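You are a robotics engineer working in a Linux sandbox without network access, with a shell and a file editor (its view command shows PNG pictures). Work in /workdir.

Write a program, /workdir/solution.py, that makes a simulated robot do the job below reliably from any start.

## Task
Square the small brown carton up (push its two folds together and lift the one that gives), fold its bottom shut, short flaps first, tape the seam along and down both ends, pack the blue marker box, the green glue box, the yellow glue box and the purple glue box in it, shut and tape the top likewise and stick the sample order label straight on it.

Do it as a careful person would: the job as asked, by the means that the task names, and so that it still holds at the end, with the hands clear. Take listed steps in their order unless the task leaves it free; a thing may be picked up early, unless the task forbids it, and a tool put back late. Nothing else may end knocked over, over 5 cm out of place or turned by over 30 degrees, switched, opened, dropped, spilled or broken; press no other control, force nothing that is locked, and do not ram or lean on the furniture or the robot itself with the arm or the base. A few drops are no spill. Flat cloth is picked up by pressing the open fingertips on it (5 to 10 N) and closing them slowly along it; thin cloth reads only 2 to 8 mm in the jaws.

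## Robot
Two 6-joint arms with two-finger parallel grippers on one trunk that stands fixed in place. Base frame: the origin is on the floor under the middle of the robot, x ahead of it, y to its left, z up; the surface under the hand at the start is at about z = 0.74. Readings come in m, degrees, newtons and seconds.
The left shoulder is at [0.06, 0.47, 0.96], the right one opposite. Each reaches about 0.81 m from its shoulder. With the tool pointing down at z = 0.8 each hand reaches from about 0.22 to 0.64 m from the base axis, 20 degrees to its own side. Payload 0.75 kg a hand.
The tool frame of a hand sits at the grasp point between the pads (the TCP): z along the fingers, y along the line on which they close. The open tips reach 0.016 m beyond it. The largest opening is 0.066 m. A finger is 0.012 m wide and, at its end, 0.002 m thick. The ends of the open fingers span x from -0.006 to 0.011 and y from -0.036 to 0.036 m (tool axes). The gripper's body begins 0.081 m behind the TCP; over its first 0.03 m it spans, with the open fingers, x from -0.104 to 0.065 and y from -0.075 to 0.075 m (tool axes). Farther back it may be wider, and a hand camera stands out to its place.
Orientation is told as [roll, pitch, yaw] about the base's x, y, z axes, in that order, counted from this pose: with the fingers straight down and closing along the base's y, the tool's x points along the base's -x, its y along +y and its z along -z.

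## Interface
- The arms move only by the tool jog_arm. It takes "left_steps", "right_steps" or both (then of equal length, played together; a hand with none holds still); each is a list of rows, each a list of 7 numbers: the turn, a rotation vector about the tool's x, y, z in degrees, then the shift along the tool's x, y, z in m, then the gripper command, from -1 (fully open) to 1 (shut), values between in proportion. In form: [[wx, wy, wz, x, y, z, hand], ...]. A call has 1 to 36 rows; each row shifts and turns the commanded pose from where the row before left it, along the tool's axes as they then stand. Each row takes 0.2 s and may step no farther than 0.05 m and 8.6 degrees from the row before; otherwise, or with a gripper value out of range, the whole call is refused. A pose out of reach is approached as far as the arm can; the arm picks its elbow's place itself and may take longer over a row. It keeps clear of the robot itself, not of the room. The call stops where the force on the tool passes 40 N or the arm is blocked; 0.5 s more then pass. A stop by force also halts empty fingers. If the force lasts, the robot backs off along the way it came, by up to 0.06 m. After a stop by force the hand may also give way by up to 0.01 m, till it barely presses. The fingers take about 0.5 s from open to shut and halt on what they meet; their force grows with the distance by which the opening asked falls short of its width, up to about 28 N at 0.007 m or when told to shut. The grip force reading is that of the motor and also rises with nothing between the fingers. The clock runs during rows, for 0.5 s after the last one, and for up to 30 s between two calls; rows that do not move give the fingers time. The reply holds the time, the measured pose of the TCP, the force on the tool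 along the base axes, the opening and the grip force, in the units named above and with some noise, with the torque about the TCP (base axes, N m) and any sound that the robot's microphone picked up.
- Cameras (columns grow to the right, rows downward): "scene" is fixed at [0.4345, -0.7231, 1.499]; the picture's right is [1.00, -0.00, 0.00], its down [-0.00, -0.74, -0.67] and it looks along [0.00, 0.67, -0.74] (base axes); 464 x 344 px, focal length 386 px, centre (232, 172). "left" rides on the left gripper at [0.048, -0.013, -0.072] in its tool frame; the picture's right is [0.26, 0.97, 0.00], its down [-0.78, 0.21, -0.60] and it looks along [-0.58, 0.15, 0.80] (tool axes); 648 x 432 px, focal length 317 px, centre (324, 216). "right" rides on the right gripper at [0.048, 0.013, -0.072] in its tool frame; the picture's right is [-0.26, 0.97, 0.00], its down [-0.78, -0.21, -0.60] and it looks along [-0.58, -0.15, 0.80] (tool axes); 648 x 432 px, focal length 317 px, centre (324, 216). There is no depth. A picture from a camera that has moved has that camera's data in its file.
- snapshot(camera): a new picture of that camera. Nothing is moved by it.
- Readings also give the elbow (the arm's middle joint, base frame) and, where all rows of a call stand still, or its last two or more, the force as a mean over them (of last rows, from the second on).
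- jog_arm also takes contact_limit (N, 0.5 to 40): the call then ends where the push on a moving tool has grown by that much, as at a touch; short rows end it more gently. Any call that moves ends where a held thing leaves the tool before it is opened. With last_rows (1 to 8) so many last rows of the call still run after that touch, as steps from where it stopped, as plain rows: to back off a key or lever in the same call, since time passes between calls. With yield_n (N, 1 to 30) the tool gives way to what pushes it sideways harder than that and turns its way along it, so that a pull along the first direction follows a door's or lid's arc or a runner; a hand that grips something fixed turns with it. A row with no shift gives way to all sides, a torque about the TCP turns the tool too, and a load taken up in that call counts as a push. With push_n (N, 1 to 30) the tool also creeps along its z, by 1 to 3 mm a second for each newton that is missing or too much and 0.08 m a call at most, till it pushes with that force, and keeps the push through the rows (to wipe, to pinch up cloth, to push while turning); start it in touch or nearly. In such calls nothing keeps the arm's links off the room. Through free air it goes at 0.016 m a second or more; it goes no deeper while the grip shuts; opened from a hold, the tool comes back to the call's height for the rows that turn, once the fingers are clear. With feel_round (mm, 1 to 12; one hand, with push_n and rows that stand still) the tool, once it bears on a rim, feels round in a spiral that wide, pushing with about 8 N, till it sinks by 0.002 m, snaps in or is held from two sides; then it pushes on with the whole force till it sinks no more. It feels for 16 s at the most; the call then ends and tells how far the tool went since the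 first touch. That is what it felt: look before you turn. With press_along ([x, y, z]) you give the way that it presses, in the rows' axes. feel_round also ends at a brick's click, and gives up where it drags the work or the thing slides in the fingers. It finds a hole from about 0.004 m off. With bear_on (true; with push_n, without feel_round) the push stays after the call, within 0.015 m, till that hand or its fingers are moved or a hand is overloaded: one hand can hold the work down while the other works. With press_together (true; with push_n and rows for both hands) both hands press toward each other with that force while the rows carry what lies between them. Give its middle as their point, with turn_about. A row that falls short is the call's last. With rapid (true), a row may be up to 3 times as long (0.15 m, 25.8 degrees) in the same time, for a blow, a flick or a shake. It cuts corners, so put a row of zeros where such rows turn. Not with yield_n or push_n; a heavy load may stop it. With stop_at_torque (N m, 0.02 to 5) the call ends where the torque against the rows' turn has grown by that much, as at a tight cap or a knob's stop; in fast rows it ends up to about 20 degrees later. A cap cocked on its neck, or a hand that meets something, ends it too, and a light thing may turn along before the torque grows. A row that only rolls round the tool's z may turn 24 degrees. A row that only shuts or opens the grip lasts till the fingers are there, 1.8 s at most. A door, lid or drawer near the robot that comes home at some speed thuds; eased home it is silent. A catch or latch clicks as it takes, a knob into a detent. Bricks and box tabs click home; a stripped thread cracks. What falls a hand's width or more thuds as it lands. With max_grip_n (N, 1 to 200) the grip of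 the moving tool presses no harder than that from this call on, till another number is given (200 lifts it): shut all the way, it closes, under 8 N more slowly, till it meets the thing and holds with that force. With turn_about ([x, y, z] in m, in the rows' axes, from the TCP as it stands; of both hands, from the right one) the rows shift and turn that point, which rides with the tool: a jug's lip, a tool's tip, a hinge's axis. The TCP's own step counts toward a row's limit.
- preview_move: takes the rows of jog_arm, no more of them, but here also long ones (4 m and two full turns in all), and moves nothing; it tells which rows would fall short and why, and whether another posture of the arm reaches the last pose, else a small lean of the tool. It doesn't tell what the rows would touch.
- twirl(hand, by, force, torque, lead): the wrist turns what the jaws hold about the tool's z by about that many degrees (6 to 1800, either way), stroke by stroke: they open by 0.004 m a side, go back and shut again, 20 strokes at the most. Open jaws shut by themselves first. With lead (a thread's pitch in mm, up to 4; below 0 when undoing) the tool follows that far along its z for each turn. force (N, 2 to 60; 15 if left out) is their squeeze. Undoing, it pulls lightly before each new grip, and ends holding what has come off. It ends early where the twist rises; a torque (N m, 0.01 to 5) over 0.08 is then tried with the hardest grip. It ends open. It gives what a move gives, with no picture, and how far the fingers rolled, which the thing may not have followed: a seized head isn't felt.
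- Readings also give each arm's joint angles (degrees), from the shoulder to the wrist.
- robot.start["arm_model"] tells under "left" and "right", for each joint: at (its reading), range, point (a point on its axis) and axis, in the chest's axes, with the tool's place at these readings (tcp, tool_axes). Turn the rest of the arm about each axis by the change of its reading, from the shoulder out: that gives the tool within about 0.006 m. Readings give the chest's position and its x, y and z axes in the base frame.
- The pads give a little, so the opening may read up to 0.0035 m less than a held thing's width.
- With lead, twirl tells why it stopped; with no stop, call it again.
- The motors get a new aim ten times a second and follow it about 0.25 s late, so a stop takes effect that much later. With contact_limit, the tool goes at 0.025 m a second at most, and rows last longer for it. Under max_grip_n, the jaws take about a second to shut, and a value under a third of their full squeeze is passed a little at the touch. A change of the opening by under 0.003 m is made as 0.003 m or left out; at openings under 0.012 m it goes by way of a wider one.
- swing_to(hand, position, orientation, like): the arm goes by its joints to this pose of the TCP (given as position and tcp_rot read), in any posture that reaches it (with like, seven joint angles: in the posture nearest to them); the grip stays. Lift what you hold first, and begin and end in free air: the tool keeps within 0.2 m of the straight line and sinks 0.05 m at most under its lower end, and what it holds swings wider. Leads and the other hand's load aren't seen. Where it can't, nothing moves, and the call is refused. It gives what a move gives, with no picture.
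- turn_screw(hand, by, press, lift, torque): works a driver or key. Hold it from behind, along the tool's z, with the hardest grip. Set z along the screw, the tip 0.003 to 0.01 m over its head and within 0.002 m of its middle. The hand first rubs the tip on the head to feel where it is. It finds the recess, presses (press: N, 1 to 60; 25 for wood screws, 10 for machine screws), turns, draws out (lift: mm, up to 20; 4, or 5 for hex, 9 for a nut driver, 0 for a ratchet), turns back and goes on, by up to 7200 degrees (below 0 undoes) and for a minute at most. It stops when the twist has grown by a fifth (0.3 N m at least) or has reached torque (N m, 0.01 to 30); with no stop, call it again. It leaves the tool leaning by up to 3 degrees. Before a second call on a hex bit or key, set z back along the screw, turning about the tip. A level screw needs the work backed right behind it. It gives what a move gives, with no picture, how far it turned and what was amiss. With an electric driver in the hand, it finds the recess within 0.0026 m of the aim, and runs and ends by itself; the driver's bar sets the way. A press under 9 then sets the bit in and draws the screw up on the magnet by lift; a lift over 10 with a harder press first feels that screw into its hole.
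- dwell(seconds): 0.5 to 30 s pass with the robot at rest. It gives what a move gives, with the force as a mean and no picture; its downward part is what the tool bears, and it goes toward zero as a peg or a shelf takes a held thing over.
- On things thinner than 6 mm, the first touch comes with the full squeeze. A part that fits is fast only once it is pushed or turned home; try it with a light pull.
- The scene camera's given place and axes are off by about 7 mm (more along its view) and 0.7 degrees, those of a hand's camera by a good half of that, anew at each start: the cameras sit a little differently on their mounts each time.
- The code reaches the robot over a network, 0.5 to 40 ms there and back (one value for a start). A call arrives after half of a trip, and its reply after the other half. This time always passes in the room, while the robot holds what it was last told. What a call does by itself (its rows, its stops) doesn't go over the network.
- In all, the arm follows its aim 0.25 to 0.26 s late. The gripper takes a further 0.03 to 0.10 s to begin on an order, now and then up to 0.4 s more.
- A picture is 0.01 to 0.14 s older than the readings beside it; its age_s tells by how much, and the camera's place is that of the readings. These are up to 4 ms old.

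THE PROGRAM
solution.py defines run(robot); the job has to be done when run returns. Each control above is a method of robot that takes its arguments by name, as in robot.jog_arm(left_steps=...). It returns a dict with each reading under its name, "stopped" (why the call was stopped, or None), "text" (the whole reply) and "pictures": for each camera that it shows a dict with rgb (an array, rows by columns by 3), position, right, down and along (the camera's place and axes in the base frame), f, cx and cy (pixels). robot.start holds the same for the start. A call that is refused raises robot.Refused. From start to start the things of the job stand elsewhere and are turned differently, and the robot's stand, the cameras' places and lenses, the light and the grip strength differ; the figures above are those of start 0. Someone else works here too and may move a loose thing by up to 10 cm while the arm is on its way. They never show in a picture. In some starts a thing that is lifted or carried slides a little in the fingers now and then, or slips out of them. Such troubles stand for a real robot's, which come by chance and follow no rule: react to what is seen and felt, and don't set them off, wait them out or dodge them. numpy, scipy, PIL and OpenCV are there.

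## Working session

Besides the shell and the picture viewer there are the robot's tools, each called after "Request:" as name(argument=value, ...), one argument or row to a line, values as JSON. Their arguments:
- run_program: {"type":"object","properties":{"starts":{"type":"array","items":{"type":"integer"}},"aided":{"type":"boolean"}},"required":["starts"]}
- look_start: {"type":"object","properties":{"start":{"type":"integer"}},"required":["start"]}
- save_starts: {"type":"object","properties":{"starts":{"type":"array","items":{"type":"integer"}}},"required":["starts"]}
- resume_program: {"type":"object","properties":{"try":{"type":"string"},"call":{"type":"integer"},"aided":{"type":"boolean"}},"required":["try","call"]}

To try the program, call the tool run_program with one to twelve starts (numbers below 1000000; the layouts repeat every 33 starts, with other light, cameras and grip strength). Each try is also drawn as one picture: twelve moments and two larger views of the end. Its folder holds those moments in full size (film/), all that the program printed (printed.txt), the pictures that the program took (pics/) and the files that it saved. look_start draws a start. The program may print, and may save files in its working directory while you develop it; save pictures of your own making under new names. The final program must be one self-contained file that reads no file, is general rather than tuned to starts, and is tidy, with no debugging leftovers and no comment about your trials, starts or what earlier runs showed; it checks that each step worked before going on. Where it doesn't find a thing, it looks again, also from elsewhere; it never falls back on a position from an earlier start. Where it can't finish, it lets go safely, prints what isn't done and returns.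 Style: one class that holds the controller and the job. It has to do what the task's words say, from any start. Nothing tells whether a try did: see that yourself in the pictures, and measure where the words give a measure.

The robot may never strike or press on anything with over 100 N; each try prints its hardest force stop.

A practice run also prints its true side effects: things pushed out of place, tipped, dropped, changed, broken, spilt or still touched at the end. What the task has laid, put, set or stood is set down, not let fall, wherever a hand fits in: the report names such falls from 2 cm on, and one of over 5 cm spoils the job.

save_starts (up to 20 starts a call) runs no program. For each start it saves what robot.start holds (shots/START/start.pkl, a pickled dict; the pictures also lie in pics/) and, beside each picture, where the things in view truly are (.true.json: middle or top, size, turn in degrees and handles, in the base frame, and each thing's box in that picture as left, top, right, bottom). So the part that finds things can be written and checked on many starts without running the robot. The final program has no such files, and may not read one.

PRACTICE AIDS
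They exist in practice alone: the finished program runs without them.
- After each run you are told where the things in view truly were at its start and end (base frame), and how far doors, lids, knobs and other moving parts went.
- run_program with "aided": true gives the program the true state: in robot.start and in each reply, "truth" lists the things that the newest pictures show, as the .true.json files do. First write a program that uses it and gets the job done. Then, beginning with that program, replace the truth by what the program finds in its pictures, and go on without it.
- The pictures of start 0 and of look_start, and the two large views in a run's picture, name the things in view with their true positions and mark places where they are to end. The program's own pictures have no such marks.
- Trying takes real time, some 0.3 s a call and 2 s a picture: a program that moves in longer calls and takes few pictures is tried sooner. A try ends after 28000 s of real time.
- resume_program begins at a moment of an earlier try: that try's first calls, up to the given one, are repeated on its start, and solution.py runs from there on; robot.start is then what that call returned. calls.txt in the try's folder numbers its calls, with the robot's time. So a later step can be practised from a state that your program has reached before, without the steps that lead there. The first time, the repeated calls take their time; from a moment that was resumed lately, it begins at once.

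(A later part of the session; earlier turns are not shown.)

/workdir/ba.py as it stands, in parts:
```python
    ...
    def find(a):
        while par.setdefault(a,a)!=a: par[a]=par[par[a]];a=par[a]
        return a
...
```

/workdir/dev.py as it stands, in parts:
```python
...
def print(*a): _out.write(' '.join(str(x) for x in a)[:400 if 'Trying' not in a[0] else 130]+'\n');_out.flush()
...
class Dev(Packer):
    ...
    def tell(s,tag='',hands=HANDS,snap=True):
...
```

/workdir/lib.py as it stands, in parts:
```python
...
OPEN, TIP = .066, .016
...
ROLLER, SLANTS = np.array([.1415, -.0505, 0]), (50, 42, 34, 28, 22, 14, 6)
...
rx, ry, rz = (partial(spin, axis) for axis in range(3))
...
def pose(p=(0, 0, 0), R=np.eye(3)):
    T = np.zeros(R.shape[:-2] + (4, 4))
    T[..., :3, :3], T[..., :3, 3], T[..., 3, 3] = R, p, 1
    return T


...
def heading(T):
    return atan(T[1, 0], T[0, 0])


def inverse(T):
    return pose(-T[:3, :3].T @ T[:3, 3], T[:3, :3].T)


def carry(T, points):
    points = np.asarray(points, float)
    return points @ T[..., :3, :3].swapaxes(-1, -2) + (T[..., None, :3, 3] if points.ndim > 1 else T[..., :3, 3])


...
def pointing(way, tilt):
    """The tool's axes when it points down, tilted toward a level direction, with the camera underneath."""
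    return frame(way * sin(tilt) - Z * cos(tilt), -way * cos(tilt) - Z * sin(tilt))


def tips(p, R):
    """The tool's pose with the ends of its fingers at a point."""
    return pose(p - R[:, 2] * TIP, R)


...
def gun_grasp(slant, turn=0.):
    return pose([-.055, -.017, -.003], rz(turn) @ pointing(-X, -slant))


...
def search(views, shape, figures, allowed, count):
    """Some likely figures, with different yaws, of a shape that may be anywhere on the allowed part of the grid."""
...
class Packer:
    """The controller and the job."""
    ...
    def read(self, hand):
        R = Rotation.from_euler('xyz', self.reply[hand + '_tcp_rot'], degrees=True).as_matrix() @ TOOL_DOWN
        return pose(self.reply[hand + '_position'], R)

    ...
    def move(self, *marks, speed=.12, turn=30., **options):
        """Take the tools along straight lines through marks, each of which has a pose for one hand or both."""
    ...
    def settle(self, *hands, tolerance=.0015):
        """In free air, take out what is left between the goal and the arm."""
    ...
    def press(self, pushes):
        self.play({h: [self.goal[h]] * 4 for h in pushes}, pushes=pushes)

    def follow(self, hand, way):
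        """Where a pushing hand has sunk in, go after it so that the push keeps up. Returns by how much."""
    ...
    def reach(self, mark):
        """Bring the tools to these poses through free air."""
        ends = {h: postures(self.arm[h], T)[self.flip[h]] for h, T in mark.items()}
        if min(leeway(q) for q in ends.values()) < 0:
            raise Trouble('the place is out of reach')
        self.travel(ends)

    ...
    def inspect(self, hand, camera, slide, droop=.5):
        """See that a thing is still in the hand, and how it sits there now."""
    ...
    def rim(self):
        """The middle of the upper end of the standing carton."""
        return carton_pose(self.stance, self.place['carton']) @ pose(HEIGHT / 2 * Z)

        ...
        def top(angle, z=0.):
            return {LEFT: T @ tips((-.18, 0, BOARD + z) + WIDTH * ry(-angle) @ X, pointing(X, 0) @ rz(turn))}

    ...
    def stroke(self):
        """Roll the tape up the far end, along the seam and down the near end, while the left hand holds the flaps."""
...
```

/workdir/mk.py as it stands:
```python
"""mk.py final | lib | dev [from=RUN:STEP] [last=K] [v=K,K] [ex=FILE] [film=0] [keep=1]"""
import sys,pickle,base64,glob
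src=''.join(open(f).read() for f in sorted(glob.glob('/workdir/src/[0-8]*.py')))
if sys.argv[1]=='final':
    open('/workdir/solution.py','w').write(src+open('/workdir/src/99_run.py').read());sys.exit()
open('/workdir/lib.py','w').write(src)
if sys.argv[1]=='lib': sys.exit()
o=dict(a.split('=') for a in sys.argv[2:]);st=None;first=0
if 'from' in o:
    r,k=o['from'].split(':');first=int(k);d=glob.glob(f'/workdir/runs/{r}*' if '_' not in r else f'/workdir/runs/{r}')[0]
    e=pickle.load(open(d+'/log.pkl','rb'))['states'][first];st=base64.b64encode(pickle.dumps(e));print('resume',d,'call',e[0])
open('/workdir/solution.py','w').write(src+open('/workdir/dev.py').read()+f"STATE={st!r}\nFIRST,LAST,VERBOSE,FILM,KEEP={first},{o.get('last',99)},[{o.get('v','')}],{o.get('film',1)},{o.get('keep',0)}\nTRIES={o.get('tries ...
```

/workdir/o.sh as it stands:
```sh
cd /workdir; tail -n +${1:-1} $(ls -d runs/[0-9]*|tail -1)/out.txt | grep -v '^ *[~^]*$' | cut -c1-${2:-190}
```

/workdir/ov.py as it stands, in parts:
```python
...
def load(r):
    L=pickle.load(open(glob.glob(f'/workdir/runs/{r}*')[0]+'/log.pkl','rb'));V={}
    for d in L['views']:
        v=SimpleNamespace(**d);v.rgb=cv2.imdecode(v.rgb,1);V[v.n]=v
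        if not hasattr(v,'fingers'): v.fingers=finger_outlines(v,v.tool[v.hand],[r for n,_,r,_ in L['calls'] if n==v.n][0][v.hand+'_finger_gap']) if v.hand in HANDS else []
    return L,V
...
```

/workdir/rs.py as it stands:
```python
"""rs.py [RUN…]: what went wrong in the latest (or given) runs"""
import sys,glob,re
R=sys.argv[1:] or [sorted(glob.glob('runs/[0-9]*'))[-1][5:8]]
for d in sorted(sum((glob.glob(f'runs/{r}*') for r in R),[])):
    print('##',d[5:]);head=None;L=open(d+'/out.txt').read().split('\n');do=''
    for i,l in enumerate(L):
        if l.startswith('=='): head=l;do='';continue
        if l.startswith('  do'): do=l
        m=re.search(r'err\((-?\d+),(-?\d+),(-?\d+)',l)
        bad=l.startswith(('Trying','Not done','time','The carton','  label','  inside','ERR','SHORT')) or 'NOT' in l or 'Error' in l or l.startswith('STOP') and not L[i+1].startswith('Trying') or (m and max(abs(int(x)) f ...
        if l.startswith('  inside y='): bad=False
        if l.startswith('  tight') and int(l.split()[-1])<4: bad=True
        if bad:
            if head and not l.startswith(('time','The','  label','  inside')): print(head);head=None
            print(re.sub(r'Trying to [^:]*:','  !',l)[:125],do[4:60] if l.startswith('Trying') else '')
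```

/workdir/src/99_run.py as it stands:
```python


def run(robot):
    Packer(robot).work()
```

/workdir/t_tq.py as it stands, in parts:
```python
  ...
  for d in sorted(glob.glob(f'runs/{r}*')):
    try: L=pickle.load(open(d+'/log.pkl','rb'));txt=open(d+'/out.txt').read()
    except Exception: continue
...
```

Request:
run_program(
  starts=[127,128,129,130],
  aided=true,
)

```text
start 127: the program ran to its end; ended at 1263 s after 666 calls; force stops 0; side effects: none; picture: runs/106_start127/film.png
truly, at the start (base frame, m): blue marker box middle [0.601, 0.271, 0.76], turned 49.0 degrees; small brown carton inside top [0.31, 0.022, 0.828], turned -85.0 degrees; green glue box middle [0.583, 0.125, 0.761], turned -91.0 degrees; yellow glue box middle [0.412, 0.271, 0.754], turned 19.0 degrees; purple glue box middle [0.479, 0.426, 0.754], turned -122.0 degrees; sample order label middle [0.373, -0.329, 0.815], turned -104.0 degrees; small brown carton back wall middle [0.368, -0.144, 0.752], turned to 178.0 degrees (shut 90.0, open 0.0); small brown carton back bottom flap middle [0.275, -0.151, 0.752], turned to 0.0 degrees (shut 90.0, open 0.0); small brown carton back top flap middle [0.462, -0.136, 0.752], turned to 0.0 degrees (shut 90.0, open 0.0); small brown carton front bottom flap middle [0.261, 0.018, 0.742], turned to 0.0 degrees (shut 90.0, open 0.0); small brown carton left wall middle [0.352, 0.061, 0.749], turned to 2.0 degrees (shut 90.0, open 0.0); small brown carton left bottom flap middle [0.262, 0.053, 0.749], turned to 0.0 degrees (shut 90.0, open 0.0); small brown carton front top flap middle [0.448, 0.033, 0.742], turned to 0.0 degrees (shut 90.0, open 0.0); small brown carton left top flap middle [0.442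, 0.068, 0.749], turned to 0.0 degrees (shut 90.0, open 0.0); label feeder middle [0.399, -0.335, 0.777], turned -104.0 degrees
truly, at the end (base frame, m): small brown carton middle [0.338, -0.129, 0.792], turned 158.0 degrees; blue marker box middle [0.351, -0.053, 0.805], turned 69.0 degrees; purple glue box middle [0.388, -0.086, 0.761], turned 70.0 degrees; sample order label middle [0.373, -0.329, 0.815], turned -104.0 degrees; label feeder middle [0.399, -0.335, 0.777], turned -104.0 degrees; blue tape gun middle [0.435, -0.533, 0.769], turned 9.0 degrees; small brown carton front top flap middle [0.351, -0.096, 0.869], turned to 53.6 degrees (shut 90.0, open 0.0); small brown carton left top flap middle [0.441, -0.078, 0.829], turned to 103.9 degrees (shut 90.0, open 0.0)
truly, parts that move: small brown carton back wall turns from 90 (shut) to 0 (open) degrees: 178 at the start, 48 to 178 on the way, 92.2 at the end; small brown carton back bottom flap turns from 90 (shut) to 0 (open) degrees: 0 at the start, 0 to 90.6 on the way, 90.2 at the end; small brown carton back top flap turns from 90 (shut) to 0 (open) degrees: 0 at the start, -49.1 to 90.6 on the way, 53.6 at the end; small brown carton front bottom flap turns from 90 (shut) to 0 (open) degrees: 0 at the start, 0 to 90.6 on the way, 90.2 at the end; small brown carton left wall turns from 90 (shut) to 0 (open) degrees: 2 at the start, 2 to 132 on the way, 87.8 at the end; small brown carton left bottom flap turns from 90 (shut) to 0 (open) degrees: 0 at the start, -1.1 to 172 on the way, 89.7 at the end; small brown carton front top flap turns from 90 (shut) to 0 (open) degrees: 0 at the start, -35.3 to 90.6 on the way, 53.6 at the end; small brown carton left top flap turns from 90 (shut) to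 0 (open) degrees: 0 at the start, -39.7 to 172 on the way, 103.9 at the end

start 128: the program ran to its end; ended at 1242 s after 679 calls; force stops 0; side effects: blue marker box was let fall 3 cm into its place; picture: runs/106_start128/film.png
truly, at the start (base frame, m): small brown carton middle [0.332, 0.063, 0.742], turned -96.0 degrees; blue marker box middle [0.45, 0.273, 0.76], turned -3.0 degrees; small brown carton inside top [0.287, 0.068, 0.828], turned -96.0 degrees; green glue box middle [0.478, 0.408, 0.761], turned -78.0 degrees; yellow glue box middle [0.25, 0.265, 0.754], turned -106.0 degrees; purple glue box middle [0.356, 0.404, 0.754], turned 13.0 degrees; sample order label middle [0.505, -0.288, 0.815], turned -80.0 degrees; small brown carton back wall middle [0.315, -0.106, 0.752], turned to 178.0 degrees (shut 90.0, open 0.0); small brown carton back top flap middle [0.408, -0.115, 0.752], turned to 0.0 degrees (shut 90.0, open 0.0); small brown carton front top flap middle [0.425, 0.054, 0.742], turned to 0.0 degrees (shut 90.0, open 0.0); small brown carton left wall middle [0.335, 0.098, 0.749], turned to 2.0 degrees (shut 90.0, open 0.0); small brown carton back bottom flap middle [0.221, -0.096, 0.752], turned to 0.0 degrees (shut 90.0, open 0.0); small brown carton left top flap middle [0.425, 0.089, 0.749], turned to 0.0 degrees (shut 90.0, open 0.0); small brown carton front bottom flap middle [0.239, 0.073, 0.742], turned to 0.0 degrees (shut 90.0, open 0.0); small brown carton left bottom flap middle [0.246, 0.108, 0.749], turned to 0.0 degrees (shut 90.0, open 0.0); label feeder middle [0.53, -0.284, 0.777], turned -80.0 degrees
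truly, at the end (base frame, m): small brown carton middle [0.373, -0.153, 0.792], turned 164.0 degrees; blue marker box middle [0.366, -0.062, 0.805], turned -91.0 degrees; small brown carton inside top [0.397, -0.069, 0.748], turned 164.0 degrees; green glue box middle [0.373, -0.091, 0.764], turned -104.0 degrees; yellow glue box middle [0.351, 0.0, 0.761], turned 168.0 degrees; purple glue box middle [0.42, -0.103, 0.761], turned -104.0 degrees; sample order label middle [0.505, -0.288, 0.815], turned -80.0 degrees; small brown carton front top flap middle [0.368, -0.168, 0.883], turned to -21.3 degrees (shut 90.0, open 0.0); blue tape gun middle [0.488, -0.427, 0.769], turned 0.0 degrees; label feeder middle [0.53, -0.284, 0.777], turned -80.0 degrees; small brown carton left top flap middle [0.471, -0.093, 0.828], turned to 105.6 degrees (shut 90.0, open 0.0)
truly, parts that move: small brown carton back wall turns from 90 (shut) to 0 (open) degrees: 178 at the start, 48.5 to 178 on the way, 92.3 at the end; small brown carton back top flap turns from 90 (shut) to 0 (open) degrees: 0 at the start, -44.1 to 1.6 on the way, -22.2 at the end; small brown carton front top flap turns from 90 (shut) to 0 (open) degrees: 0 at the start, -42.8 to 3.2 on the way, -21.3 at the end; small brown carton left wall turns from 90 (shut) to 0 (open) degrees: 2 at the start, 2 to 131.5 on the way, 87.7 at the end; small brown carton back bottom flap turns from 90 (shut) to 0 (open) degrees: 0 at the start, 0 to 90.6 on the way, 90 at the end; small brown carton left top flap turns from 90 (shut) to 0 (open) degrees: 0 at the start, -42.7 to 172 on the way, 105.6 at the end; small brown carton front bottom flap turns from 90 (shut) to 0 (open) degrees: 0 at the start, 0 to 90.6 on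 the way, 90.1 at the end; small brown carton left bottom flap turns from 90 (shut) to 0 (open) degrees: 0 at the start, 0 to 172 on the way, 89.7 at the end

start 129: the program ran to its end; ended at 596 s after 344 calls; force stops 0; side effects: none; picture: runs/106_start129/film.png
truly, at the start (base frame, m): small brown carton middle [0.43, 0.025, 0.742], turned -90.0 degrees; blue marker box middle [0.511, 0.429, 0.76], turned -160.0 degrees; small brown carton inside top [0.385, 0.025, 0.828], turned -90.0 degrees; green glue box middle [0.297, 0.273, 0.761], turned 68.0 degrees; yellow glue box middle [0.438, 0.219, 0.754], turned 126.0 degrees; purple glue box middle [0.323, 0.394, 0.754], turned -31.0 degrees; sample order label middle [0.525, -0.36, 0.815], turned -90.0 degrees; small brown carton front bottom flap middle [0.336, 0.025, 0.742], turned to 0.0 degrees (shut 90.0, open 0.0); small brown carton left bottom flap middle [0.34, 0.06, 0.749], turned to 0.0 degrees (shut 90.0, open 0.0); small brown carton back bottom flap middle [0.336, -0.145, 0.752], turned to 0.0 degrees (shut 90.0, open 0.0); small brown carton left wall middle [0.43, 0.06, 0.749], turned to 2.0 degrees (shut 90.0, open 0.0); small brown carton back wall middle [0.43, -0.145, 0.752], turned to 178.0 degrees (shut 90.0, open 0.0); small brown carton left top flap middle [0.52, 0.06, 0.749], turned to 0.0 degrees (shut 90.0, open 0.0); small brown carton front top flap middle [0.524, 0.025, 0.742], turned to 0.0 degrees (shut 90.0, open 0.0); small brown carton back top flap middle [0.524, -0.145, 0.752], turned to 0.0 degrees (shut 90.0, open 0.0)
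truly, at the end (base frame, m): small brown carton middle [0.319, -0.085, 0.876], turned -4.0 degrees; blue marker box middle [0.511, 0.429, 0.76], turned -160.0 degrees; green glue box middle [0.3, 0.541, 0.761], turned 0.0 degrees; yellow glue box middle [0.403, 0.503, 0.754], turned -90.0 degrees; purple glue box middle [0.323, 0.394, 0.754], turned -31.0 degrees; sample order label middle [0.525, -0.36, 0.815], turned -90.0 degrees; small brown carton back bottom flap middle [0.336, 0.055, 0.956], turned to 48.5 degrees (shut 90.0, open 0.0); small brown carton front bottom flap middle [0.322, -0.051, 0.953], turned to 53.5 degrees (shut 90.0, open 0.0); blue tape gun middle [0.472, -0.492, 0.769], turned 11.0 degrees; label feeder middle [0.551, -0.36, 0.777], turned -90.0 degrees; small brown carton back wall middle [0.338, 0.087, 0.876], turned to 92.3 degrees (shut 90.0, open 0.0)
truly, parts that move: small brown carton front bottom flap turns from 90 (shut) to 0 (open) degrees: 0 at the start, 0 to 90.6 on the way, 53.5 at the end; small brown carton left bottom flap turns from 90 (shut) to 0 (open) degrees: 0 at the start, -0.4 to 172 on the way, 103.9 at the end; small brown carton back bottom flap turns from 90 (shut) to 0 (open) degrees: 0 at the start, 0 to 90.6 on the way, 48.5 at the end; small brown carton left wall turns from 90 (shut) to 0 (open) degrees: 2 at the start, 2 to 133.5 on the way, 87.7 at the end; small brown carton back wall turns from 90 (shut) to 0 (open) degrees: 178 at the start, 46.5 to 178 on the way, 92.3 at the end; small brown carton left top flap turns from 90 (shut) to 0 (open) degrees: 0 at the start, 0 to 0 on the way, 0 at the end; small brown carton front top flap turns from 90 (shut) to 0 (open) degrees: 0 at the start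, -0.7 to 3.1 on the way, -0.3 at the end; small brown carton back top flap turns from 90 (shut) to 0 (open) degrees: 0 at the start, -1.2 to 1.6 on the way, 1.5 at the end

start 130: the program ran to its end; ended at 981 s after 520 calls; force stops 0; side effects: none; picture: runs/106_start130/film.png
truly, at the start (base frame, m): small brown carton middle [0.38, 0.025, 0.742], turned -90.0 degrees; blue marker box middle [0.546, 0.2, 0.76], turned -178.0 degrees; small brown carton inside top [0.335, 0.025, 0.828], turned -90.0 degrees; green glue box middle [0.537, 0.28, 0.761], turned 7.0 degrees; yellow glue box middle [0.31, 0.23, 0.754], turned 0.0 degrees; purple glue box middle [0.418, 0.348, 0.754], turned -109.0 degrees; sample order label middle [0.475, -0.36, 0.815], turned -90.0 degrees; small brown carton back wall middle [0.38, -0.145, 0.752], turned to 178.0 degrees (shut 90.0, open 0.0); small brown carton back bottom flap middle [0.286, -0.145, 0.752], turned to 0.0 degrees (shut 90.0, open 0.0); small brown carton back top flap middle [0.474, -0.145, 0.752], turned to 0.0 degrees (shut 90.0, open 0.0); small brown carton front bottom flap middle [0.286, 0.025, 0.742], turned to 0.0 degrees (shut 90.0, open 0.0); small brown carton left wall middle [0.38, 0.06, 0.749], turned to 2.0 degrees (shut 90.0, open 0.0); small brown carton left bottom flap middle [0.29, 0.06, 0.749], turned to 0.0 degrees (shut 90.0, open 0.0); small brown carton front top flap middle [0.474, 0.025, 0.742], turned to 0.0 degrees (shut 90.0, open 0.0); small brown carton left top flap middle [0.47, 0.06, 0.749], turned to 0.0 degrees (shut 90.0, open 0.0); label feeder middle [0.501, -0.36, 0.777], turned -90.0 degrees
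truly, at the end (base frame, m): small brown carton middle [0.347, -0.13, 0.792], turned 159.0 degrees; sample order label middle [0.363, -0.086, 0.845], turned -111.0 degrees; label feeder middle [0.501, -0.36, 0.777], turned -90.0 degrees; blue tape gun middle [0.401, -0.493, 0.769], turned 11.0 degrees; small brown carton front top flap middle [0.363, -0.09, 0.843], turned to 90.6 degrees (shut 90.0, open 0.0)
truly, parts that move: small brown carton back wall turns from 90 (shut) to 0 (open) degrees: 178 at the start, 46.2 to 178 on the way, 92.2 at the end; small brown carton back bottom flap turns from 90 (shut) to 0 (open) degrees: 0 at the start, 0 to 90.6 on the way, 90.2 at the end; small brown carton back top flap turns from 90 (shut) to 0 (open) degrees: 0 at the start, -42.5 to 90.6 on the way, 90.5 at the end; small brown carton front bottom flap turns from 90 (shut) to 0 (open) degrees: 0 at the start, 0 to 90.6 on the way, 90.2 at the end; small brown carton left wall turns from 90 (shut) to 0 (open) degrees: 2 at the start, 2 to 133.8 on the way, 87.8 at the end; small brown carton left bottom flap turns from 90 (shut) to 0 (open) degrees: 0 at the start, -0.4 to 172 on the way, 89.8 at the end; small brown carton front top flap turns from 90 (shut) to 0 (open) degrees: 0 at the start, -41.1 to 90.6 on the way, 90.6 at the end; small brown carton left top flap turns from 90 (shut) to 0 (open) degrees: 0 at the start, -40.4 to 172 on the way, 103.6 at the end
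```

```bash
cd /workdir && python3 rs.py 106; python3 t_tq.py 106
```

```text
## 106_start127
== 1 make room n39 t44
  ! the green is not where it was  carry_off [180, 10, 0, 0.025] [0]
== 6 tape the bottom n206 t386
  ! the tape does not take on the far end  stroke [] [0, 0]
== 10 pack the yellow box n331 t636
SHORT 333 ["left hand out of reach, approached as far as the arm can: row 24 (row 24: the arm can't take that pose from this  
  inside p=44 y(-2,58,28,-1,5) p(43,-30,23,-89,1) 
  inside p=45 y(-2,58,26,-1,3) p(45,-30,23,-89,1) g(-12,-29,25,-89,0) 
  inside p=37 y(-2,58,24,0,3) p(34,-29,21,-87,0) g(-13,-28,25,-87,0) 
  inside g=-13 y(-2,58,24,0,3) p(34,-29,21,-87,0) g(-13,-28,25,-87,0) 
  inside b=-12 y(-2,58,24,0,3) p(34,-29,21,-87,0) g(-13,-28,25,-87,0) b(-12,-12,66,-89,0) 
== 16 tape the top n472 t928
  ! the tape does not take on the far end  stroke [] [0, 0]
  ! the tape does not take on the far end  stroke [] [0, 0]
  ! the tape does not take on the far end  stroke [] [0, 0]
  ! the tape does not take on the far end  stroke [] [0, 0]
  ! the tape does not take on the far end  stroke [] [0, 0]
  ! the tape does not take on the far end  stroke [] [0, 0]
  ! the gun is not where it was  action [28, 0.025, 9] [0]
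Not done: tape the top; put the gun back; stick the label on; rub the label down; take the hands away 
time 1262.9 calls 666 
## 106_start128
== 8 turn the carton over n230 t420
SHORT 232 ['right hand out of reach, approached as far as the arm can: row 11 (row 11: joint 4 at its end (1 is at the should 
  ! it found no way there; nothing moved  action [1] [0, 1]
SHORT 238 ['right hand out of reach, approached as far as the arm can: row 3 (row 3: joint 4 at its end (1 is at the shoulder 
SHORT 239 ['right hand out of reach, approached as far as the arm can: row 2 (row 2: joint 4 at its end (1 is at the shoulder 
SHORT 240 ['right hand out of reach, approached as far as the arm can: row 2 (row 2: joint 4 at its end (1 is at the shoulder 
SHORT 242 ['right hand out of reach, approached as far as the arm can: row 1 (row 1: joint 4 at its end (1 is at the shoulder 
STOP 243 stopped (right hand): the arm was blocked; the commanded pose is now the measured one 
SHORT 248 ["right hand out of reach, approached as far as the arm can: row 1 (row 1: the arm can't take that pose from this p 
== 10 pack the yellow box n288 t527
  ! the carton is not where it was  shove [0, 0] [0]
  ! the arms cannot get at it  shove [0, 0] [0]
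  ! the arms cannot get at it  shove [0, 0] [0]
  ! the arms cannot get at it  shove [0, 0] [0]
== 11 pack the purple box n389 t691
  ! the carton is not where it was  lower [6, 0] [0]
  inside p=43 y(-24,48,21,11,3) p(46,-29,21,-88,0) 
  inside p=49 y(-24,49,21,10,3) p(50,-29,21,-89,0) g(-10,-30,40,-89,19) 
  inside p=36 y(-23,49,21,10,3) p(35,-28,21,-90,0) g(-12,-30,40,-90,19) 
  inside g=-13 y(-23,49,21,10,3) p(35,-28,21,-90,0) g(-12,-30,40,-90,19) 
  inside b=2 y(-23,49,21,10,3) p(37,-29,21,-88,0) g(-10,-29,40,-90,17) b(-1,-11,87,-89,17) 
  inside b=9000 y(-25,50,21,10,3) p(37,-28,21,-87,0) g(-11,-29,40,-88,17) b(-3,-10,90,-82,12) 
== 13 pack the blue box n456 t807
  ! the carton is not where it was  nudge [20, 180] [0]
  inside b=-1 y(-25,50,21,10,3) p(37,-28,21,-87,0) g(-11,-29,40,-88,17) b(-3,-10,90,-82,12) 
  inside b=-21 y(-25,50,21,9,3) p(37,-28,21,-87,4) g(-12,-29,40,-87,17) b(-6,-10,90,-80,12) 
  inside b=-21 y(-24,53,21,7,3) p(39,-29,21,-87,0) g(-8,-27,25,-87,0) b(-21,-2,65,-74,90) 
== 14 fold the short top flaps n513 t913
  ! something is in the way of a short flap  action [0, 22] [0, 0]
  ! something is in the way of a short flap  action [0, 18] [0, 0]
  ! something is in the way of a short flap  action [0, 18] [0, 0]
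  ! something is in the way of a short flap  action [0, 22] [0, 0]
  ! something is in the way of a short flap  action [0, 18] [0, 0]
  ! something is in the way of a short flap  action [0, 18] [0, 0]
Not done: fold the short top flaps; fold the long top flaps; tape the top; put the gun back; stick the label on; rub the labe 
time 1242.0 calls 678 
## 106_start129
== 6 tape the bottom n157 t270
  ! stopped in row 8 (right hand): the held thing left the tool; the commanded pose is now the measured one  action [50, 0] [0]
  ! the tape does not take on the far end  stroke [] [0, 0]
  ! the tape does not take on the far end  stroke [] [0, 0]
  ! the tape does not take on the far end  stroke [] [0, 0]
  ! the tape does not take on the far end  stroke [] [0, 0]
  ! the tape does not take on the far end  stroke [] [0, 0]
  ! the gun is not where it was  action [50, 0, 0] [0]
Not done: tape the bottom; put the gun down; turn the carton over; spread the top flaps; pack the yellow box; pack the purple 
time 596.0 calls 344 
## 106_start130
  inside p=44 y(-4,59,26,0,5) p(44,-28,22,-87,0) 
  inside p=50 y(-4,59,23,0,1) p(50,-28,22,-87,0) g(-11,-27,25,-87,0) 
  inside p=36 y(-3,58,21,0,0) p(34,-28,21,-89,0) g(-14,-27,25,-89,0) 
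  inside g=-14 y(-3,58,21,0,0) p(34,-28,21,-89,0) g(-14,-27,25,-89,0) 
  inside b=-10 y(-3,58,21,0,0) p(34,-28,21,-89,0) g(-14,-27,25,-89,0) b(-10,-10,66,-90,0) 
  label (2,0,0) 0.99 84 
The carton is packed, taped and labelled. 
time 980.7 calls 520 
106127 6 f33 -6/0.6
106127 6 f33 r r r r rrrr r 5/1.2r 6/1.6r S
106127 16 f33
106127 16 f33 -7/0.6
106127 16 f33 -9/0.6 -8/0.9 -9/0.9
106127 16 f33 -10/0.9 -8/0.9 -8/0.9
106127 16 f33 -12/0.6 -9/0.9 -8/1.2 -9/1.2
106127 16 f33 -13/0.6 -10/0.9 -7/0.9 -8/0.9
106128 6 f33 r r r rr rrrr r 7/0.7r S
106129 6 f28 -9/0.9 -6/1.0 -5/1.0 -5/1.0
106129 6 f28 -10/1.0 -6/1.0 -6/1.0
106129 6 f28 -11/1.1 -6/1.1 -6/1.1
106129 6 f28 -13/1.2 -8/1.2 -6/1.3 -6/1.4
106129 6 f28 -14/1.2 -8/1.5 -6/1.5 -6/1.6
106130 6 f31 r -6/0.5r r rr rrrr r 8/1.0r S
106130 16 f31 r r r r rr rrrr 5/1.2r 5/1.2r S
```

```bash
cd /workdir && sed -n '/== 6/,$p' runs/106_start129/out.txt | cut -c1-150 | awk '/inspect/{c++; if(c%5!=1) next} {print}' | head -32; sed -n '/== 6/,/== 7/p' runs/106_start127/out.txt | cut -c1-150 | awk '/inspect/{c++; if(c%5!=1) next} {print}' | head -12;  sed -n '/== 16/,$p' runs/106_start127/out.txt | cut -c1-150 | awk '/inspect/{c++; if(c%5!=1) next} {print}' | head -16
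```

```text
== 6 tape the bottom n157 t270
  do action [50, 0] [0]
  conf 160 gun (-1,2,-1) 207 79
  conf 163 gun (-1,3,-1) 208 77
STOP 167 stopped in row 8 (right hand): the held thing left the tool; the commanded pose is now the measured one
Trying to tape the bottom: stopped in row 8 (right hand): the held thing left the tool; the commanded pose is now the measured one
  see 181 gun  (448,-508,20) moved(1,-10,9) err(2,2,0) 0.77 194 0.76 198 upended 5
  do action [50, 0] [0]
  conf 185 gun (-1,0,1) 197 85
  conf 187 gun (-1,1,0) 184 103
  do stroke [] [0, 0]
  inspect 196 (0,0,0,0,-2,0) 0.16 14 doubt (4,1,4,5,6,5)
  conf 197 carton (-1,-3,0) 106 0
Trying to tape the bottom: the tape does not take on the far end
  see 219 carton  (366,-41,-19,88,93,100,84,100) moved(-3,2,0) err(0,0,0) 0.89 187
  do stroke [] [0, 0]
  inspect 224 (0,0,0,0,-8,0) 0.26 24 doubt (4,1,4,5,6,5)
  conf 225 carton (-1,0,0) 102 1
Trying to tape the bottom: the tape does not take on the far end
  see 244 carton  (363,-39,-19,88,93,100,85,100) moved(-3,2,0) err(0,0,0) 0.89 177
  do stroke [] [0, 0]
  inspect 249 (0,0,0,0,-2,0) 0.20 17 doubt (4,1,4,5,6,5)
  conf 250 carton (-1,-1,0) 96 4
Trying to tape the bottom: the tape does not take on the far end
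  see 269 carton  (358,-38,-19,88,94,100,84,100) moved(-4,1,0) err(-1,-1,0) 0.88 175
  do stroke [] [0, 0]
  inspect 274 (0,0,0,0,-2,0) 0.25 21 doubt (4,1,4,5,6,5)
  conf 275 carton (0,0,0) 95 5
Trying to tape the bottom: the tape does not take on the far end
  see 295 carton  (355,-35,-19,88,94,100,83,100) moved(-4,3,0) err(0,0,0) 0.90 158
  do stroke [] [0, 0]
  inspect 300 (0,0,0,0,-4,0) 0.19 14 doubt (4,1,4,5,5,5)
== 6 tape the bottom n206 t386
  do action [14, 0] [0]
  conf 209 gun (2,5,0) 130 75
  conf 214 gun (5,9,3) 96 117
  do stroke [] [0, 0]
  inspect 222 (0,0,0,0,6,0) 0.50 54 doubt (4,1,4,5,6,5)
  conf 223 carton (-1,0,-1) 68 4
Trying to tape the bottom: the tape does not take on the far end
  see 241 carton  (366,-46,-19,88,93,100,83,100) moved(-3,0,-1) err(-1,0,0) 0.89 154
  do stroke [] [0, 0]
  inspect 246 (0,0,0,0,-3,0) 0.50 61 doubt (4,1,4,5,4,5)
  conf 247 carton (0,0,-1) 64 8
== 16 tape the top n472 t928
  do action [34, 9] [0]
  conf 475 gun (11,2,3) 137 112
  conf 478 gun (11,4,3) 102 130
  do stroke [] [0, 0]
  inspect 485 (0,0,0,0,2,0) 0.44 49 doubt (4,1,4,5,5,5)
  conf 486 carton (-1,-1,-1) 69 4
Trying to tape the top: the tape does not take on the far end
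  see 506 carton  (370,-49,-21,91,91,100,63,100) moved(-2,-1,0) err(0,0,0) 0.98 175
  do stroke [] [0, 0]
  inspect 511 (0,0,0,0,-2,0) 0.42 42 doubt (4,1,4,5,5,5)
  conf 512 carton (0,0,0) 68 7
Trying to tape the top: the tape does not take on the far end
  see 534 carton  (370,-49,-21,91,89,100,81,100) moved(-1,0,0) err(0,0,0) 0.89 172
  do stroke [] [0, 0]
  inspect 539 (0,0,0,0,-3,0) 0.27 26 doubt (4,1,4,5,6,5)
```

```bash
cd /workdir && python3 ov.py 106_start129 187:gun,196:held,224:held 3 0.66 && cp v/a.png v/b.png && python3 ov.py 106_start127 478:gun,485:held,539:held 3 0.66 && python3 -c "
import cv2,numpy as np
cv2.imwrite('v/a.png',np.vstack([cv2.imread('v/b.png'),cv2.imread('v/a.png')]))"
```

```text
(no output)
```

View /workdir/v/a.png

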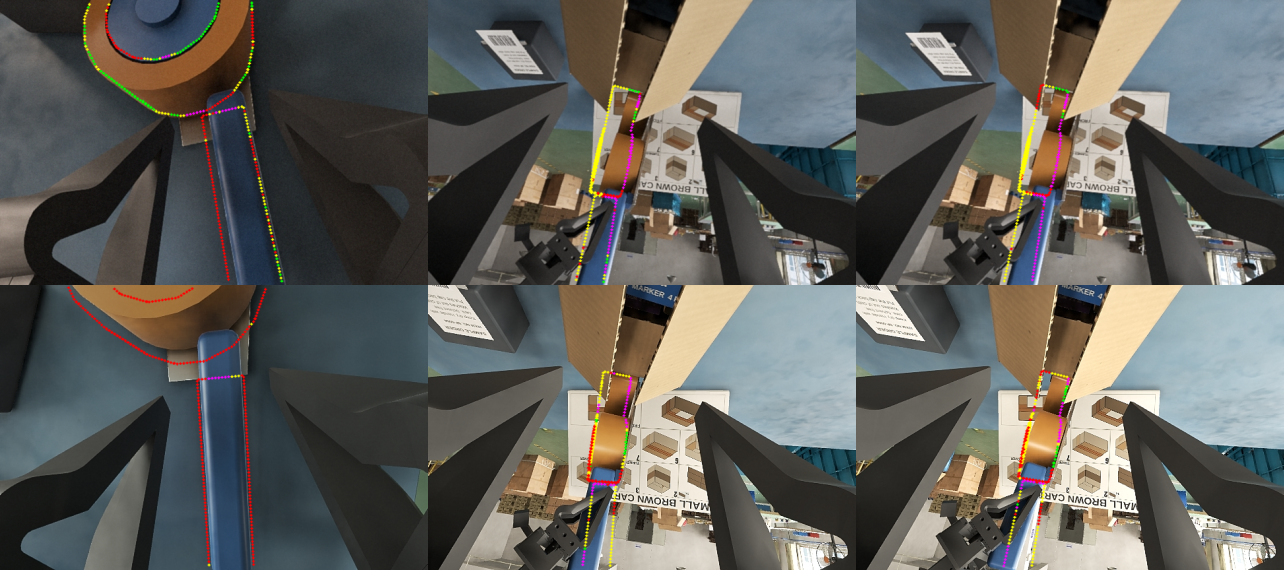

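```bash
cd /workdir && cat > t_gp.py <<'E'
"""true pose of the gun in the hand at each inspection"""
import sys,glob,pickle,lib,re
from lib import *
def I(v): return '('+','.join('%d'%round(x) for x in v)+')'
for r in sys.argv[1:]:
  for d in sorted(glob.glob(f'runs/{r}*')):
    try: L=pickle.load(open(d+'/log.pkl','rb'));txt=open(d+'/out.txt').read()
    except Exception: continue
    for v in L['views']:
        h=v['held'][RIGHT]
        if v['hand']=='left' and v['step'] in(6,16) and h and v['tool'][RIGHT][1,3]>-.25 and 'blue tape gun' in v['truth']:
            t=v['truth']['blue tape gun'];T=v['tool'][RIGHT];G=T@inverse(gun_grasp(54))
            off=np.zeros(3)
            c=[x for k,x in v['truth'].items() if k=='small brown carton']
            rest=txt[txt.find(f'inspect {v["n"]} '):];k=re.search(r'Trying[^\n]*|heard: snap',rest)
            print(d[5:8]+d[14:],v['step'],v['n'],'centre',I(carry(inverse(G),t['centre'])*1e3),'handle',I(carry(inverse(G),t['handles'][0])*1e3),'yaw %.0f/%.0f tilt %s/%.0f'%(t['yaw'],heading(G),t['tilt'],np.degrees(np.arccos(G[2,2]))),k and k[0][-14:])
E
python3 t_gp.py 097 101 106; python3 - <<'E'
import pickle
L=pickle.load(open('/workdir/runs/106_start129/log.pkl','rb'))
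print([v['truth']['blue tape gun'] for v in L['views'] if v['n'] in (187,196)])
E
```

```text
097113 6 208 centre (2,5,9) handle (-92,-11,2) yaw -40/-19 tilt 86/90 heard: snap
097113 16 457 centre (5,4,6) handle (-89,-12,0) yaw -37/-20 tilt 87/90 me off the gun
097115 6 181 centre (0,-7,12) handle (-94,-24,10) yaw -27/-20 tilt 88/90 heard: snap
097116 6 168 centre (0,1,1) handle (-94,-16,-1) yaw -25/-19 tilt 89/90 heard: snap
097116 16 414 centre (2,1,2) handle (-92,-17,-1) yaw -27/-20 tilt 88/90 heard: snap
097120 6 203 centre (3,0,7) handle (-90,-17,2) yaw -33/-18 tilt 87/90 heard: snap
101121 6 190 centre (2,0,14) handle (-92,-17,10) yaw -31/-20 tilt 88/90 heard: snap
101121 16 424 centre (4,1,10) handle (-89,-16,8) yaw -26/-20 tilt 89/90 heard: snap
101122 6 192 centre (-1,1,7) handle (-95,-16,7) yaw -22/-20 tilt 89/90 heard: snap
101122 16 447 centre (5,2,0) handle (-89,-17,4) yaw -10/-22 tilt 92/90 heard: snap
101123 6 189 centre (5,2,9) handle (-89,-15,3) yaw -37/-18 tilt 86/90 heard: snap
101124 6 190 centre (3,-2,9) handle (-91,-20,10) yaw -16/-19 tilt 91/90 heard: snap
101124 16 439 centre (1,-3,17) handle (-93,-19,14) yaw -35/-21 tilt 87/90 on the far end
101124 16 465 centre (1,-3,19) handle (-92,-19,13) yaw 1/12 tilt 95/98 on the far end
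106127 6 222 centre (7,3,10) handle (-86,-15,6) yaw -31/-18 tilt 87/90 on the far end
106127 6 246 centre (8,3,11) handle (-85,-15,6) yaw 8/17 tilt 96/99 heard: snap
106127 16 485 centre (12,2,8) handle (-81,-15,10) yaw -16/-22 tilt 91/90 on the far end
106127 16 511 centre (14,2,8) handle (-80,-15,11) yaw 6/1 tilt 96/95 on the far end
106127 16 539 centre (15,2,6) handle (-78,-15,11) yaw 12/1 tilt 98/95 on the far end
106127 16 567 centre (17,2,7) handle (-76,-15,11) yaw 12/1 tilt 98/95 on the far end
106127 16 595 centre (26,1,7) handle (-67,-15,11) yaw 11/1 tilt 97/95 on the far end
106127 16 623 centre (31,1,3) handle (-63,-15,13) yaw 22/0 tilt 100/95 on the far end
106128 6 188 centre (1,0,6) handle (-94,-16,3) yaw -27/-17 tilt 88/90 heard: snap
106129 6 196 centre (2,1,-14) handle (-91,-16,-6) yaw 6/-19 tilt 95/90 on the far end
106129 6 224 centre (4,1,-14) handle (-89,-15,-7) yaw 2/-19 tilt 94/90 on the far end
106129 6 249 centre (7,2,-14) handle (-87,-16,-8) yaw -1/-19 tilt 94/90 on the far end
106129 6 274 centre (16,1,-14) handle (-79,-16,-11) yaw -9/-19 tilt 92/90 on the far end
106129 6 300 centre (18,1,-13) handle (-76,-16,-12) yaw -14/-19 tilt 91/90 on the far end
106130 6 201 centre (3,4,7) handle (-91,-13,3) yaw -29/-19 tilt 88/90 heard: snap
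106130 16 425 centre (7,4,6) handle (-86,-14,3) yaw -32/-22 tilt 88/90 heard: snap
[{'name': 'blue tape gun', 'centre': [0.446, -0.51, 0.769], 'size': [0.307, 0.125, 0.058], 'yaw': 20.0, 'tilt': 0, 'foot_top_z': [0.74, 0.798], 'handles': [[0.364, -0.558, 0.769]]}, {'name': 'blue tape gun', 'centre': [0.549, -0.088, 1.062], 'size': [0.307, 0.125, 0.058], 'yaw': 6.0, 'tilt': 95, 'foot_top_z': [0.897, 1.227], 'handles': [[0.512, -0.084, 1.149]]}]
```

```bash
cd /workdir && cat > ex/k1.py <<'E'
CASES=[(-.034,.036),(-.034,.028),(-.034,.022),(-.066,0),(-.058,0),(-.05,0),(-.034,.016),(-.044,0),(-.034,0)]
def _stroke(self):
    def gun(x, z, rise, y=0.):
        R = np.column_stack([ry(rise) @ X, ry(rise) @ Z, -Y])
        return {RIGHT: top @ pose((x, y, z) - R @ ROLLER, R) @ inverse(self.held[RIGHT].pose)}
    def over(z, x=-.06, y=0.):
        return {LEFT: top @ tips(np.array([x, y, z]), pointing(X, 30))}
    if self.rehearsal: return Packer.stroke(self)
    top, self.gap[LEFT] = self.rim() @ pose(.002 * Z), OPEN
    along, force = top[:3, 0], 9
    self.reach({**over(.15), **gun(.165, -.015, 78)})
    self.inspect(RIGHT, LEFT, .0004)
    self.move(over(.06));self.move(over(.004), speed=.05);self.press({LEFT: -18 * Z})
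    for z,y in CASES:
        self.move(gun(.15, z, 80,y), speed=.08);self.settle(RIGHT);self.heard = ''
        self.move(gun(.135, z, 80,y), speed=.03)
        self.press({RIGHT: 4 * Z - force * along})
        f=self.follow(RIGHT,-along);self.tell(f'{z} {y} f{f*1e3:.0f}',[RIGHT])
        self.move(gun(.135-f, z+.025, 78,y), speed=.03);self.tell('   up',[RIGHT])
        if 'rip' in self.heard: raise KeyboardInterrupt
        self.move(gun(.15, z+.025, 80,y), speed=.05,pushes={RIGHT:0*Z})
    raise KeyboardInterrupt
Dev.stroke=_stroke
E
python3 mk.py dev from=106_start130:6 last=6 ex=ex/k1.py film=0
```

```text
resume /workdir/runs/106_start130 call 183
```

Request:
resume_program(
  try="106_start130",
  call=183,
  aided=true,
)

```text
start 130: the program ran to its end; ended at 397 s after 59 calls; force stops 0; side effects: sample carton back bottom is still touched; sample carton front bottom is still touched; sample gun is still touched; picture: runs/107_start130/film.png
truly, at the start (base frame, m): small brown carton middle [0.38, 0.025, 0.742], turned -90.0 degrees; blue marker box middle [0.546, 0.2, 0.76], turned -178.0 degrees; small brown carton inside top [0.335, 0.025, 0.828], turned -90.0 degrees; green glue box middle [0.537, 0.28, 0.761], turned 7.0 degrees; yellow glue box middle [0.31, 0.23, 0.754], turned 0.0 degrees; purple glue box middle [0.418, 0.348, 0.754], turned -109.0 degrees; sample order label middle [0.475, -0.36, 0.815], turned -90.0 degrees; small brown carton back wall middle [0.38, -0.145, 0.752], turned to 178.0 degrees (shut 90.0, open 0.0); small brown carton back bottom flap middle [0.286, -0.145, 0.752], turned to 0.0 degrees (shut 90.0, open 0.0); small brown carton back top flap middle [0.474, -0.145, 0.752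], turned to 0.0 degrees (shut 90.0, open 0.0); small brown carton front bottom flap middle [0.286, 0.025, 0.742], turned to 0.0 degrees (shut 90.0, open 0.0); small brown carton left wall middle [0.38, 0.06, 0.749], turned to 2.0 degrees (shut 90.0, open 0.0); small brown carton left bottom flap middle [0.29, 0.06, 0.749], turned to 0.0 degrees (shut 90.0, open 0.0); small brown carton front top flap middle [0.474, 0.025, 0.742], turned to 0.0 degrees (shut 90.0, open 0.0); small brown carton left top flap middle [0.47, 0.06, 0.749], turned to 0.0 degrees (shut 90.0, open 0.0); label feeder middle [0.501, -0.36, 0.777], turned -90.0 degrees
truly, at the end (base frame, m): blue marker box middle [0.282, 0.362, 0.76], turned -180.0 degrees; small brown carton inside top [0.371, -0.042, 0.921], turned -18.0 degrees; green glue box middle [0.303, 0.441, 0.761], turned 0.0 degrees; yellow glue box middle [0.423, 0.502, 0.754], turned -90.0 degrees; purple glue box middle [0.302, 0.52, 0.754], turned -180.0 degrees; sample order label middle [0.475, -0.36, 0.815], turned -90.0 degrees; small brown carton left bottom flap middle [0.297, -0.02, 0.913], turned to 104.2 degrees (shut 90.0, open 0.0); small brown carton front bottom flap middle [0.357, -0.083, 0.927], turned to 90.6 degrees (shut 90.0, open 0.0); small brown carton back bottom flap middle [0.39, -0.002, 0.927], turned to 90.6 degrees (shut 90.0, open 0.0); small brown carton left wall middle [0.258, -0.005, 0.876], turned to 87.7 degrees (shut 90.0, open 0.0); blue tape gun middle [0.515, -0.092, 1.031], turned -6.0 degrees; small brown carton back wall middle [0.404, 0.039, 0.876], turned to 92.3 degrees (shut 90.0, open 0.0); small brown carton right bottom flap middle [0.45, -0.066, 0.913], turned to 104.2 degrees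 (shut 90.0, open 0.0); small brown carton left top flap middle [0.258, -0.005, 0.787], turned to 0.0 degrees (shut 90.0, open 0.0); small brown carton back top flap middle [0.403, 0.038, 0.783], turned to 1.4 degrees (shut 90.0, open 0.0); small brown carton right top flap middle [0.49, -0.081, 0.787], turned to -0.0 degrees (shut 90.0, open 0.0)
truly, parts that move: small brown carton back wall turns from 90 (shut) to 0 (open) degrees: 178 at the start, 46.2 to 178 on the way, 92.3 at the end; small brown carton back bottom flap turns from 90 (shut) to 0 (open) degrees: 0 at the start, 0 to 90.6 on the way, 90.6 at the end; small brown carton back top flap turns from 90 (shut) to 0 (open) degrees: 0 at the start, -0.7 to 1.4 on the way, 1.4 at the end; small brown carton front bottom flap turns from 90 (shut) to 0 (open) degrees: 0 at the start, 0 to 90.6 on the way, 90.6 at the end; small brown carton left wall turns from 90 (shut) to 0 (open) degrees: 2 at the start, 2 to 133.8 on the way, 87.7 at the end; small brown carton left bottom flap turns from 90 (shut) to 0 (open) degrees: 0 at the start, -0.4 to 172 on the way, 104.2 at the end; small brown carton front top flap turns from 90 (shut) to 0 (open) degrees: 0 at the start, 0 to 3.1 on the way, 0.4 at the end; small brown carton left top flap turns from 90 (shut) to 0 (open) degrees: 0 at the start, 0 to 0 on the way, 0 at the end
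```

```bash
cd /workdir && ./o.sh | grep -v "inspect\|conf" | cut -c1-120
```

```text
== 6 tape the bottom n183 t312
  do action [28, 9] [0]
  do _stroke [] [0, 0]
[211] -0.034 0.036 f0 R(505,-46,1095) e(-4,4,-1) F(12,4,-3) g22| roller(142,43,-38) model(124,39,-35) BB91 FB91 LB104 LW
[213]    up R(498,-43,1119) e(-5,4,-1) F(6,-2,-8) g22| roller(141,43,-13) model(121,39,-11) BB91 FB91 LB104 LW88 RB104 
[221] -0.034 0.028 f0 R(503,-53,1096) e(-4,4,0) F(9,2,-3) g22| roller(142,35,-38) model(125,33,-34) BB91 FB91 LB104 LW88
[223]    up R(495,-51,1121) e(-6,4,1) F(10,1,-4) g22| roller(142,37,-12) model(122,32,-8) BB91 FB91 LB104 LW88 RB104 
[230] -0.034 0.022 f0 R(500,-59,1096) e(-5,3,0) F(7,0,-6) g22| roller(142,30,-40) model(124,26,-34) BB91 FB91 LB104 LW88
[232]    up R(493,-56,1121) e(-6,5,1) F(6,0,-6) g22| roller(141,31,-13) model(121,27,-8) BB91 FB91 LB104 LW88 RB104 
[240] -0.066 0 f4 R(489,-78,1065) e(-5,4,1) F(12,3,-2) g22| roller(139,9,-72) model(119,4,-65) BB91 FB91 LB104 LW88 RB10
    241 heard: rip
[242]    up R(483,-76,1088) e(-4,3,0) F(5,-2,-8) g22| roller(141,8,-49) model(118,3,-42) BB91 FB91 LB104 LW88 RB104 
time 397.1 calls 242
```

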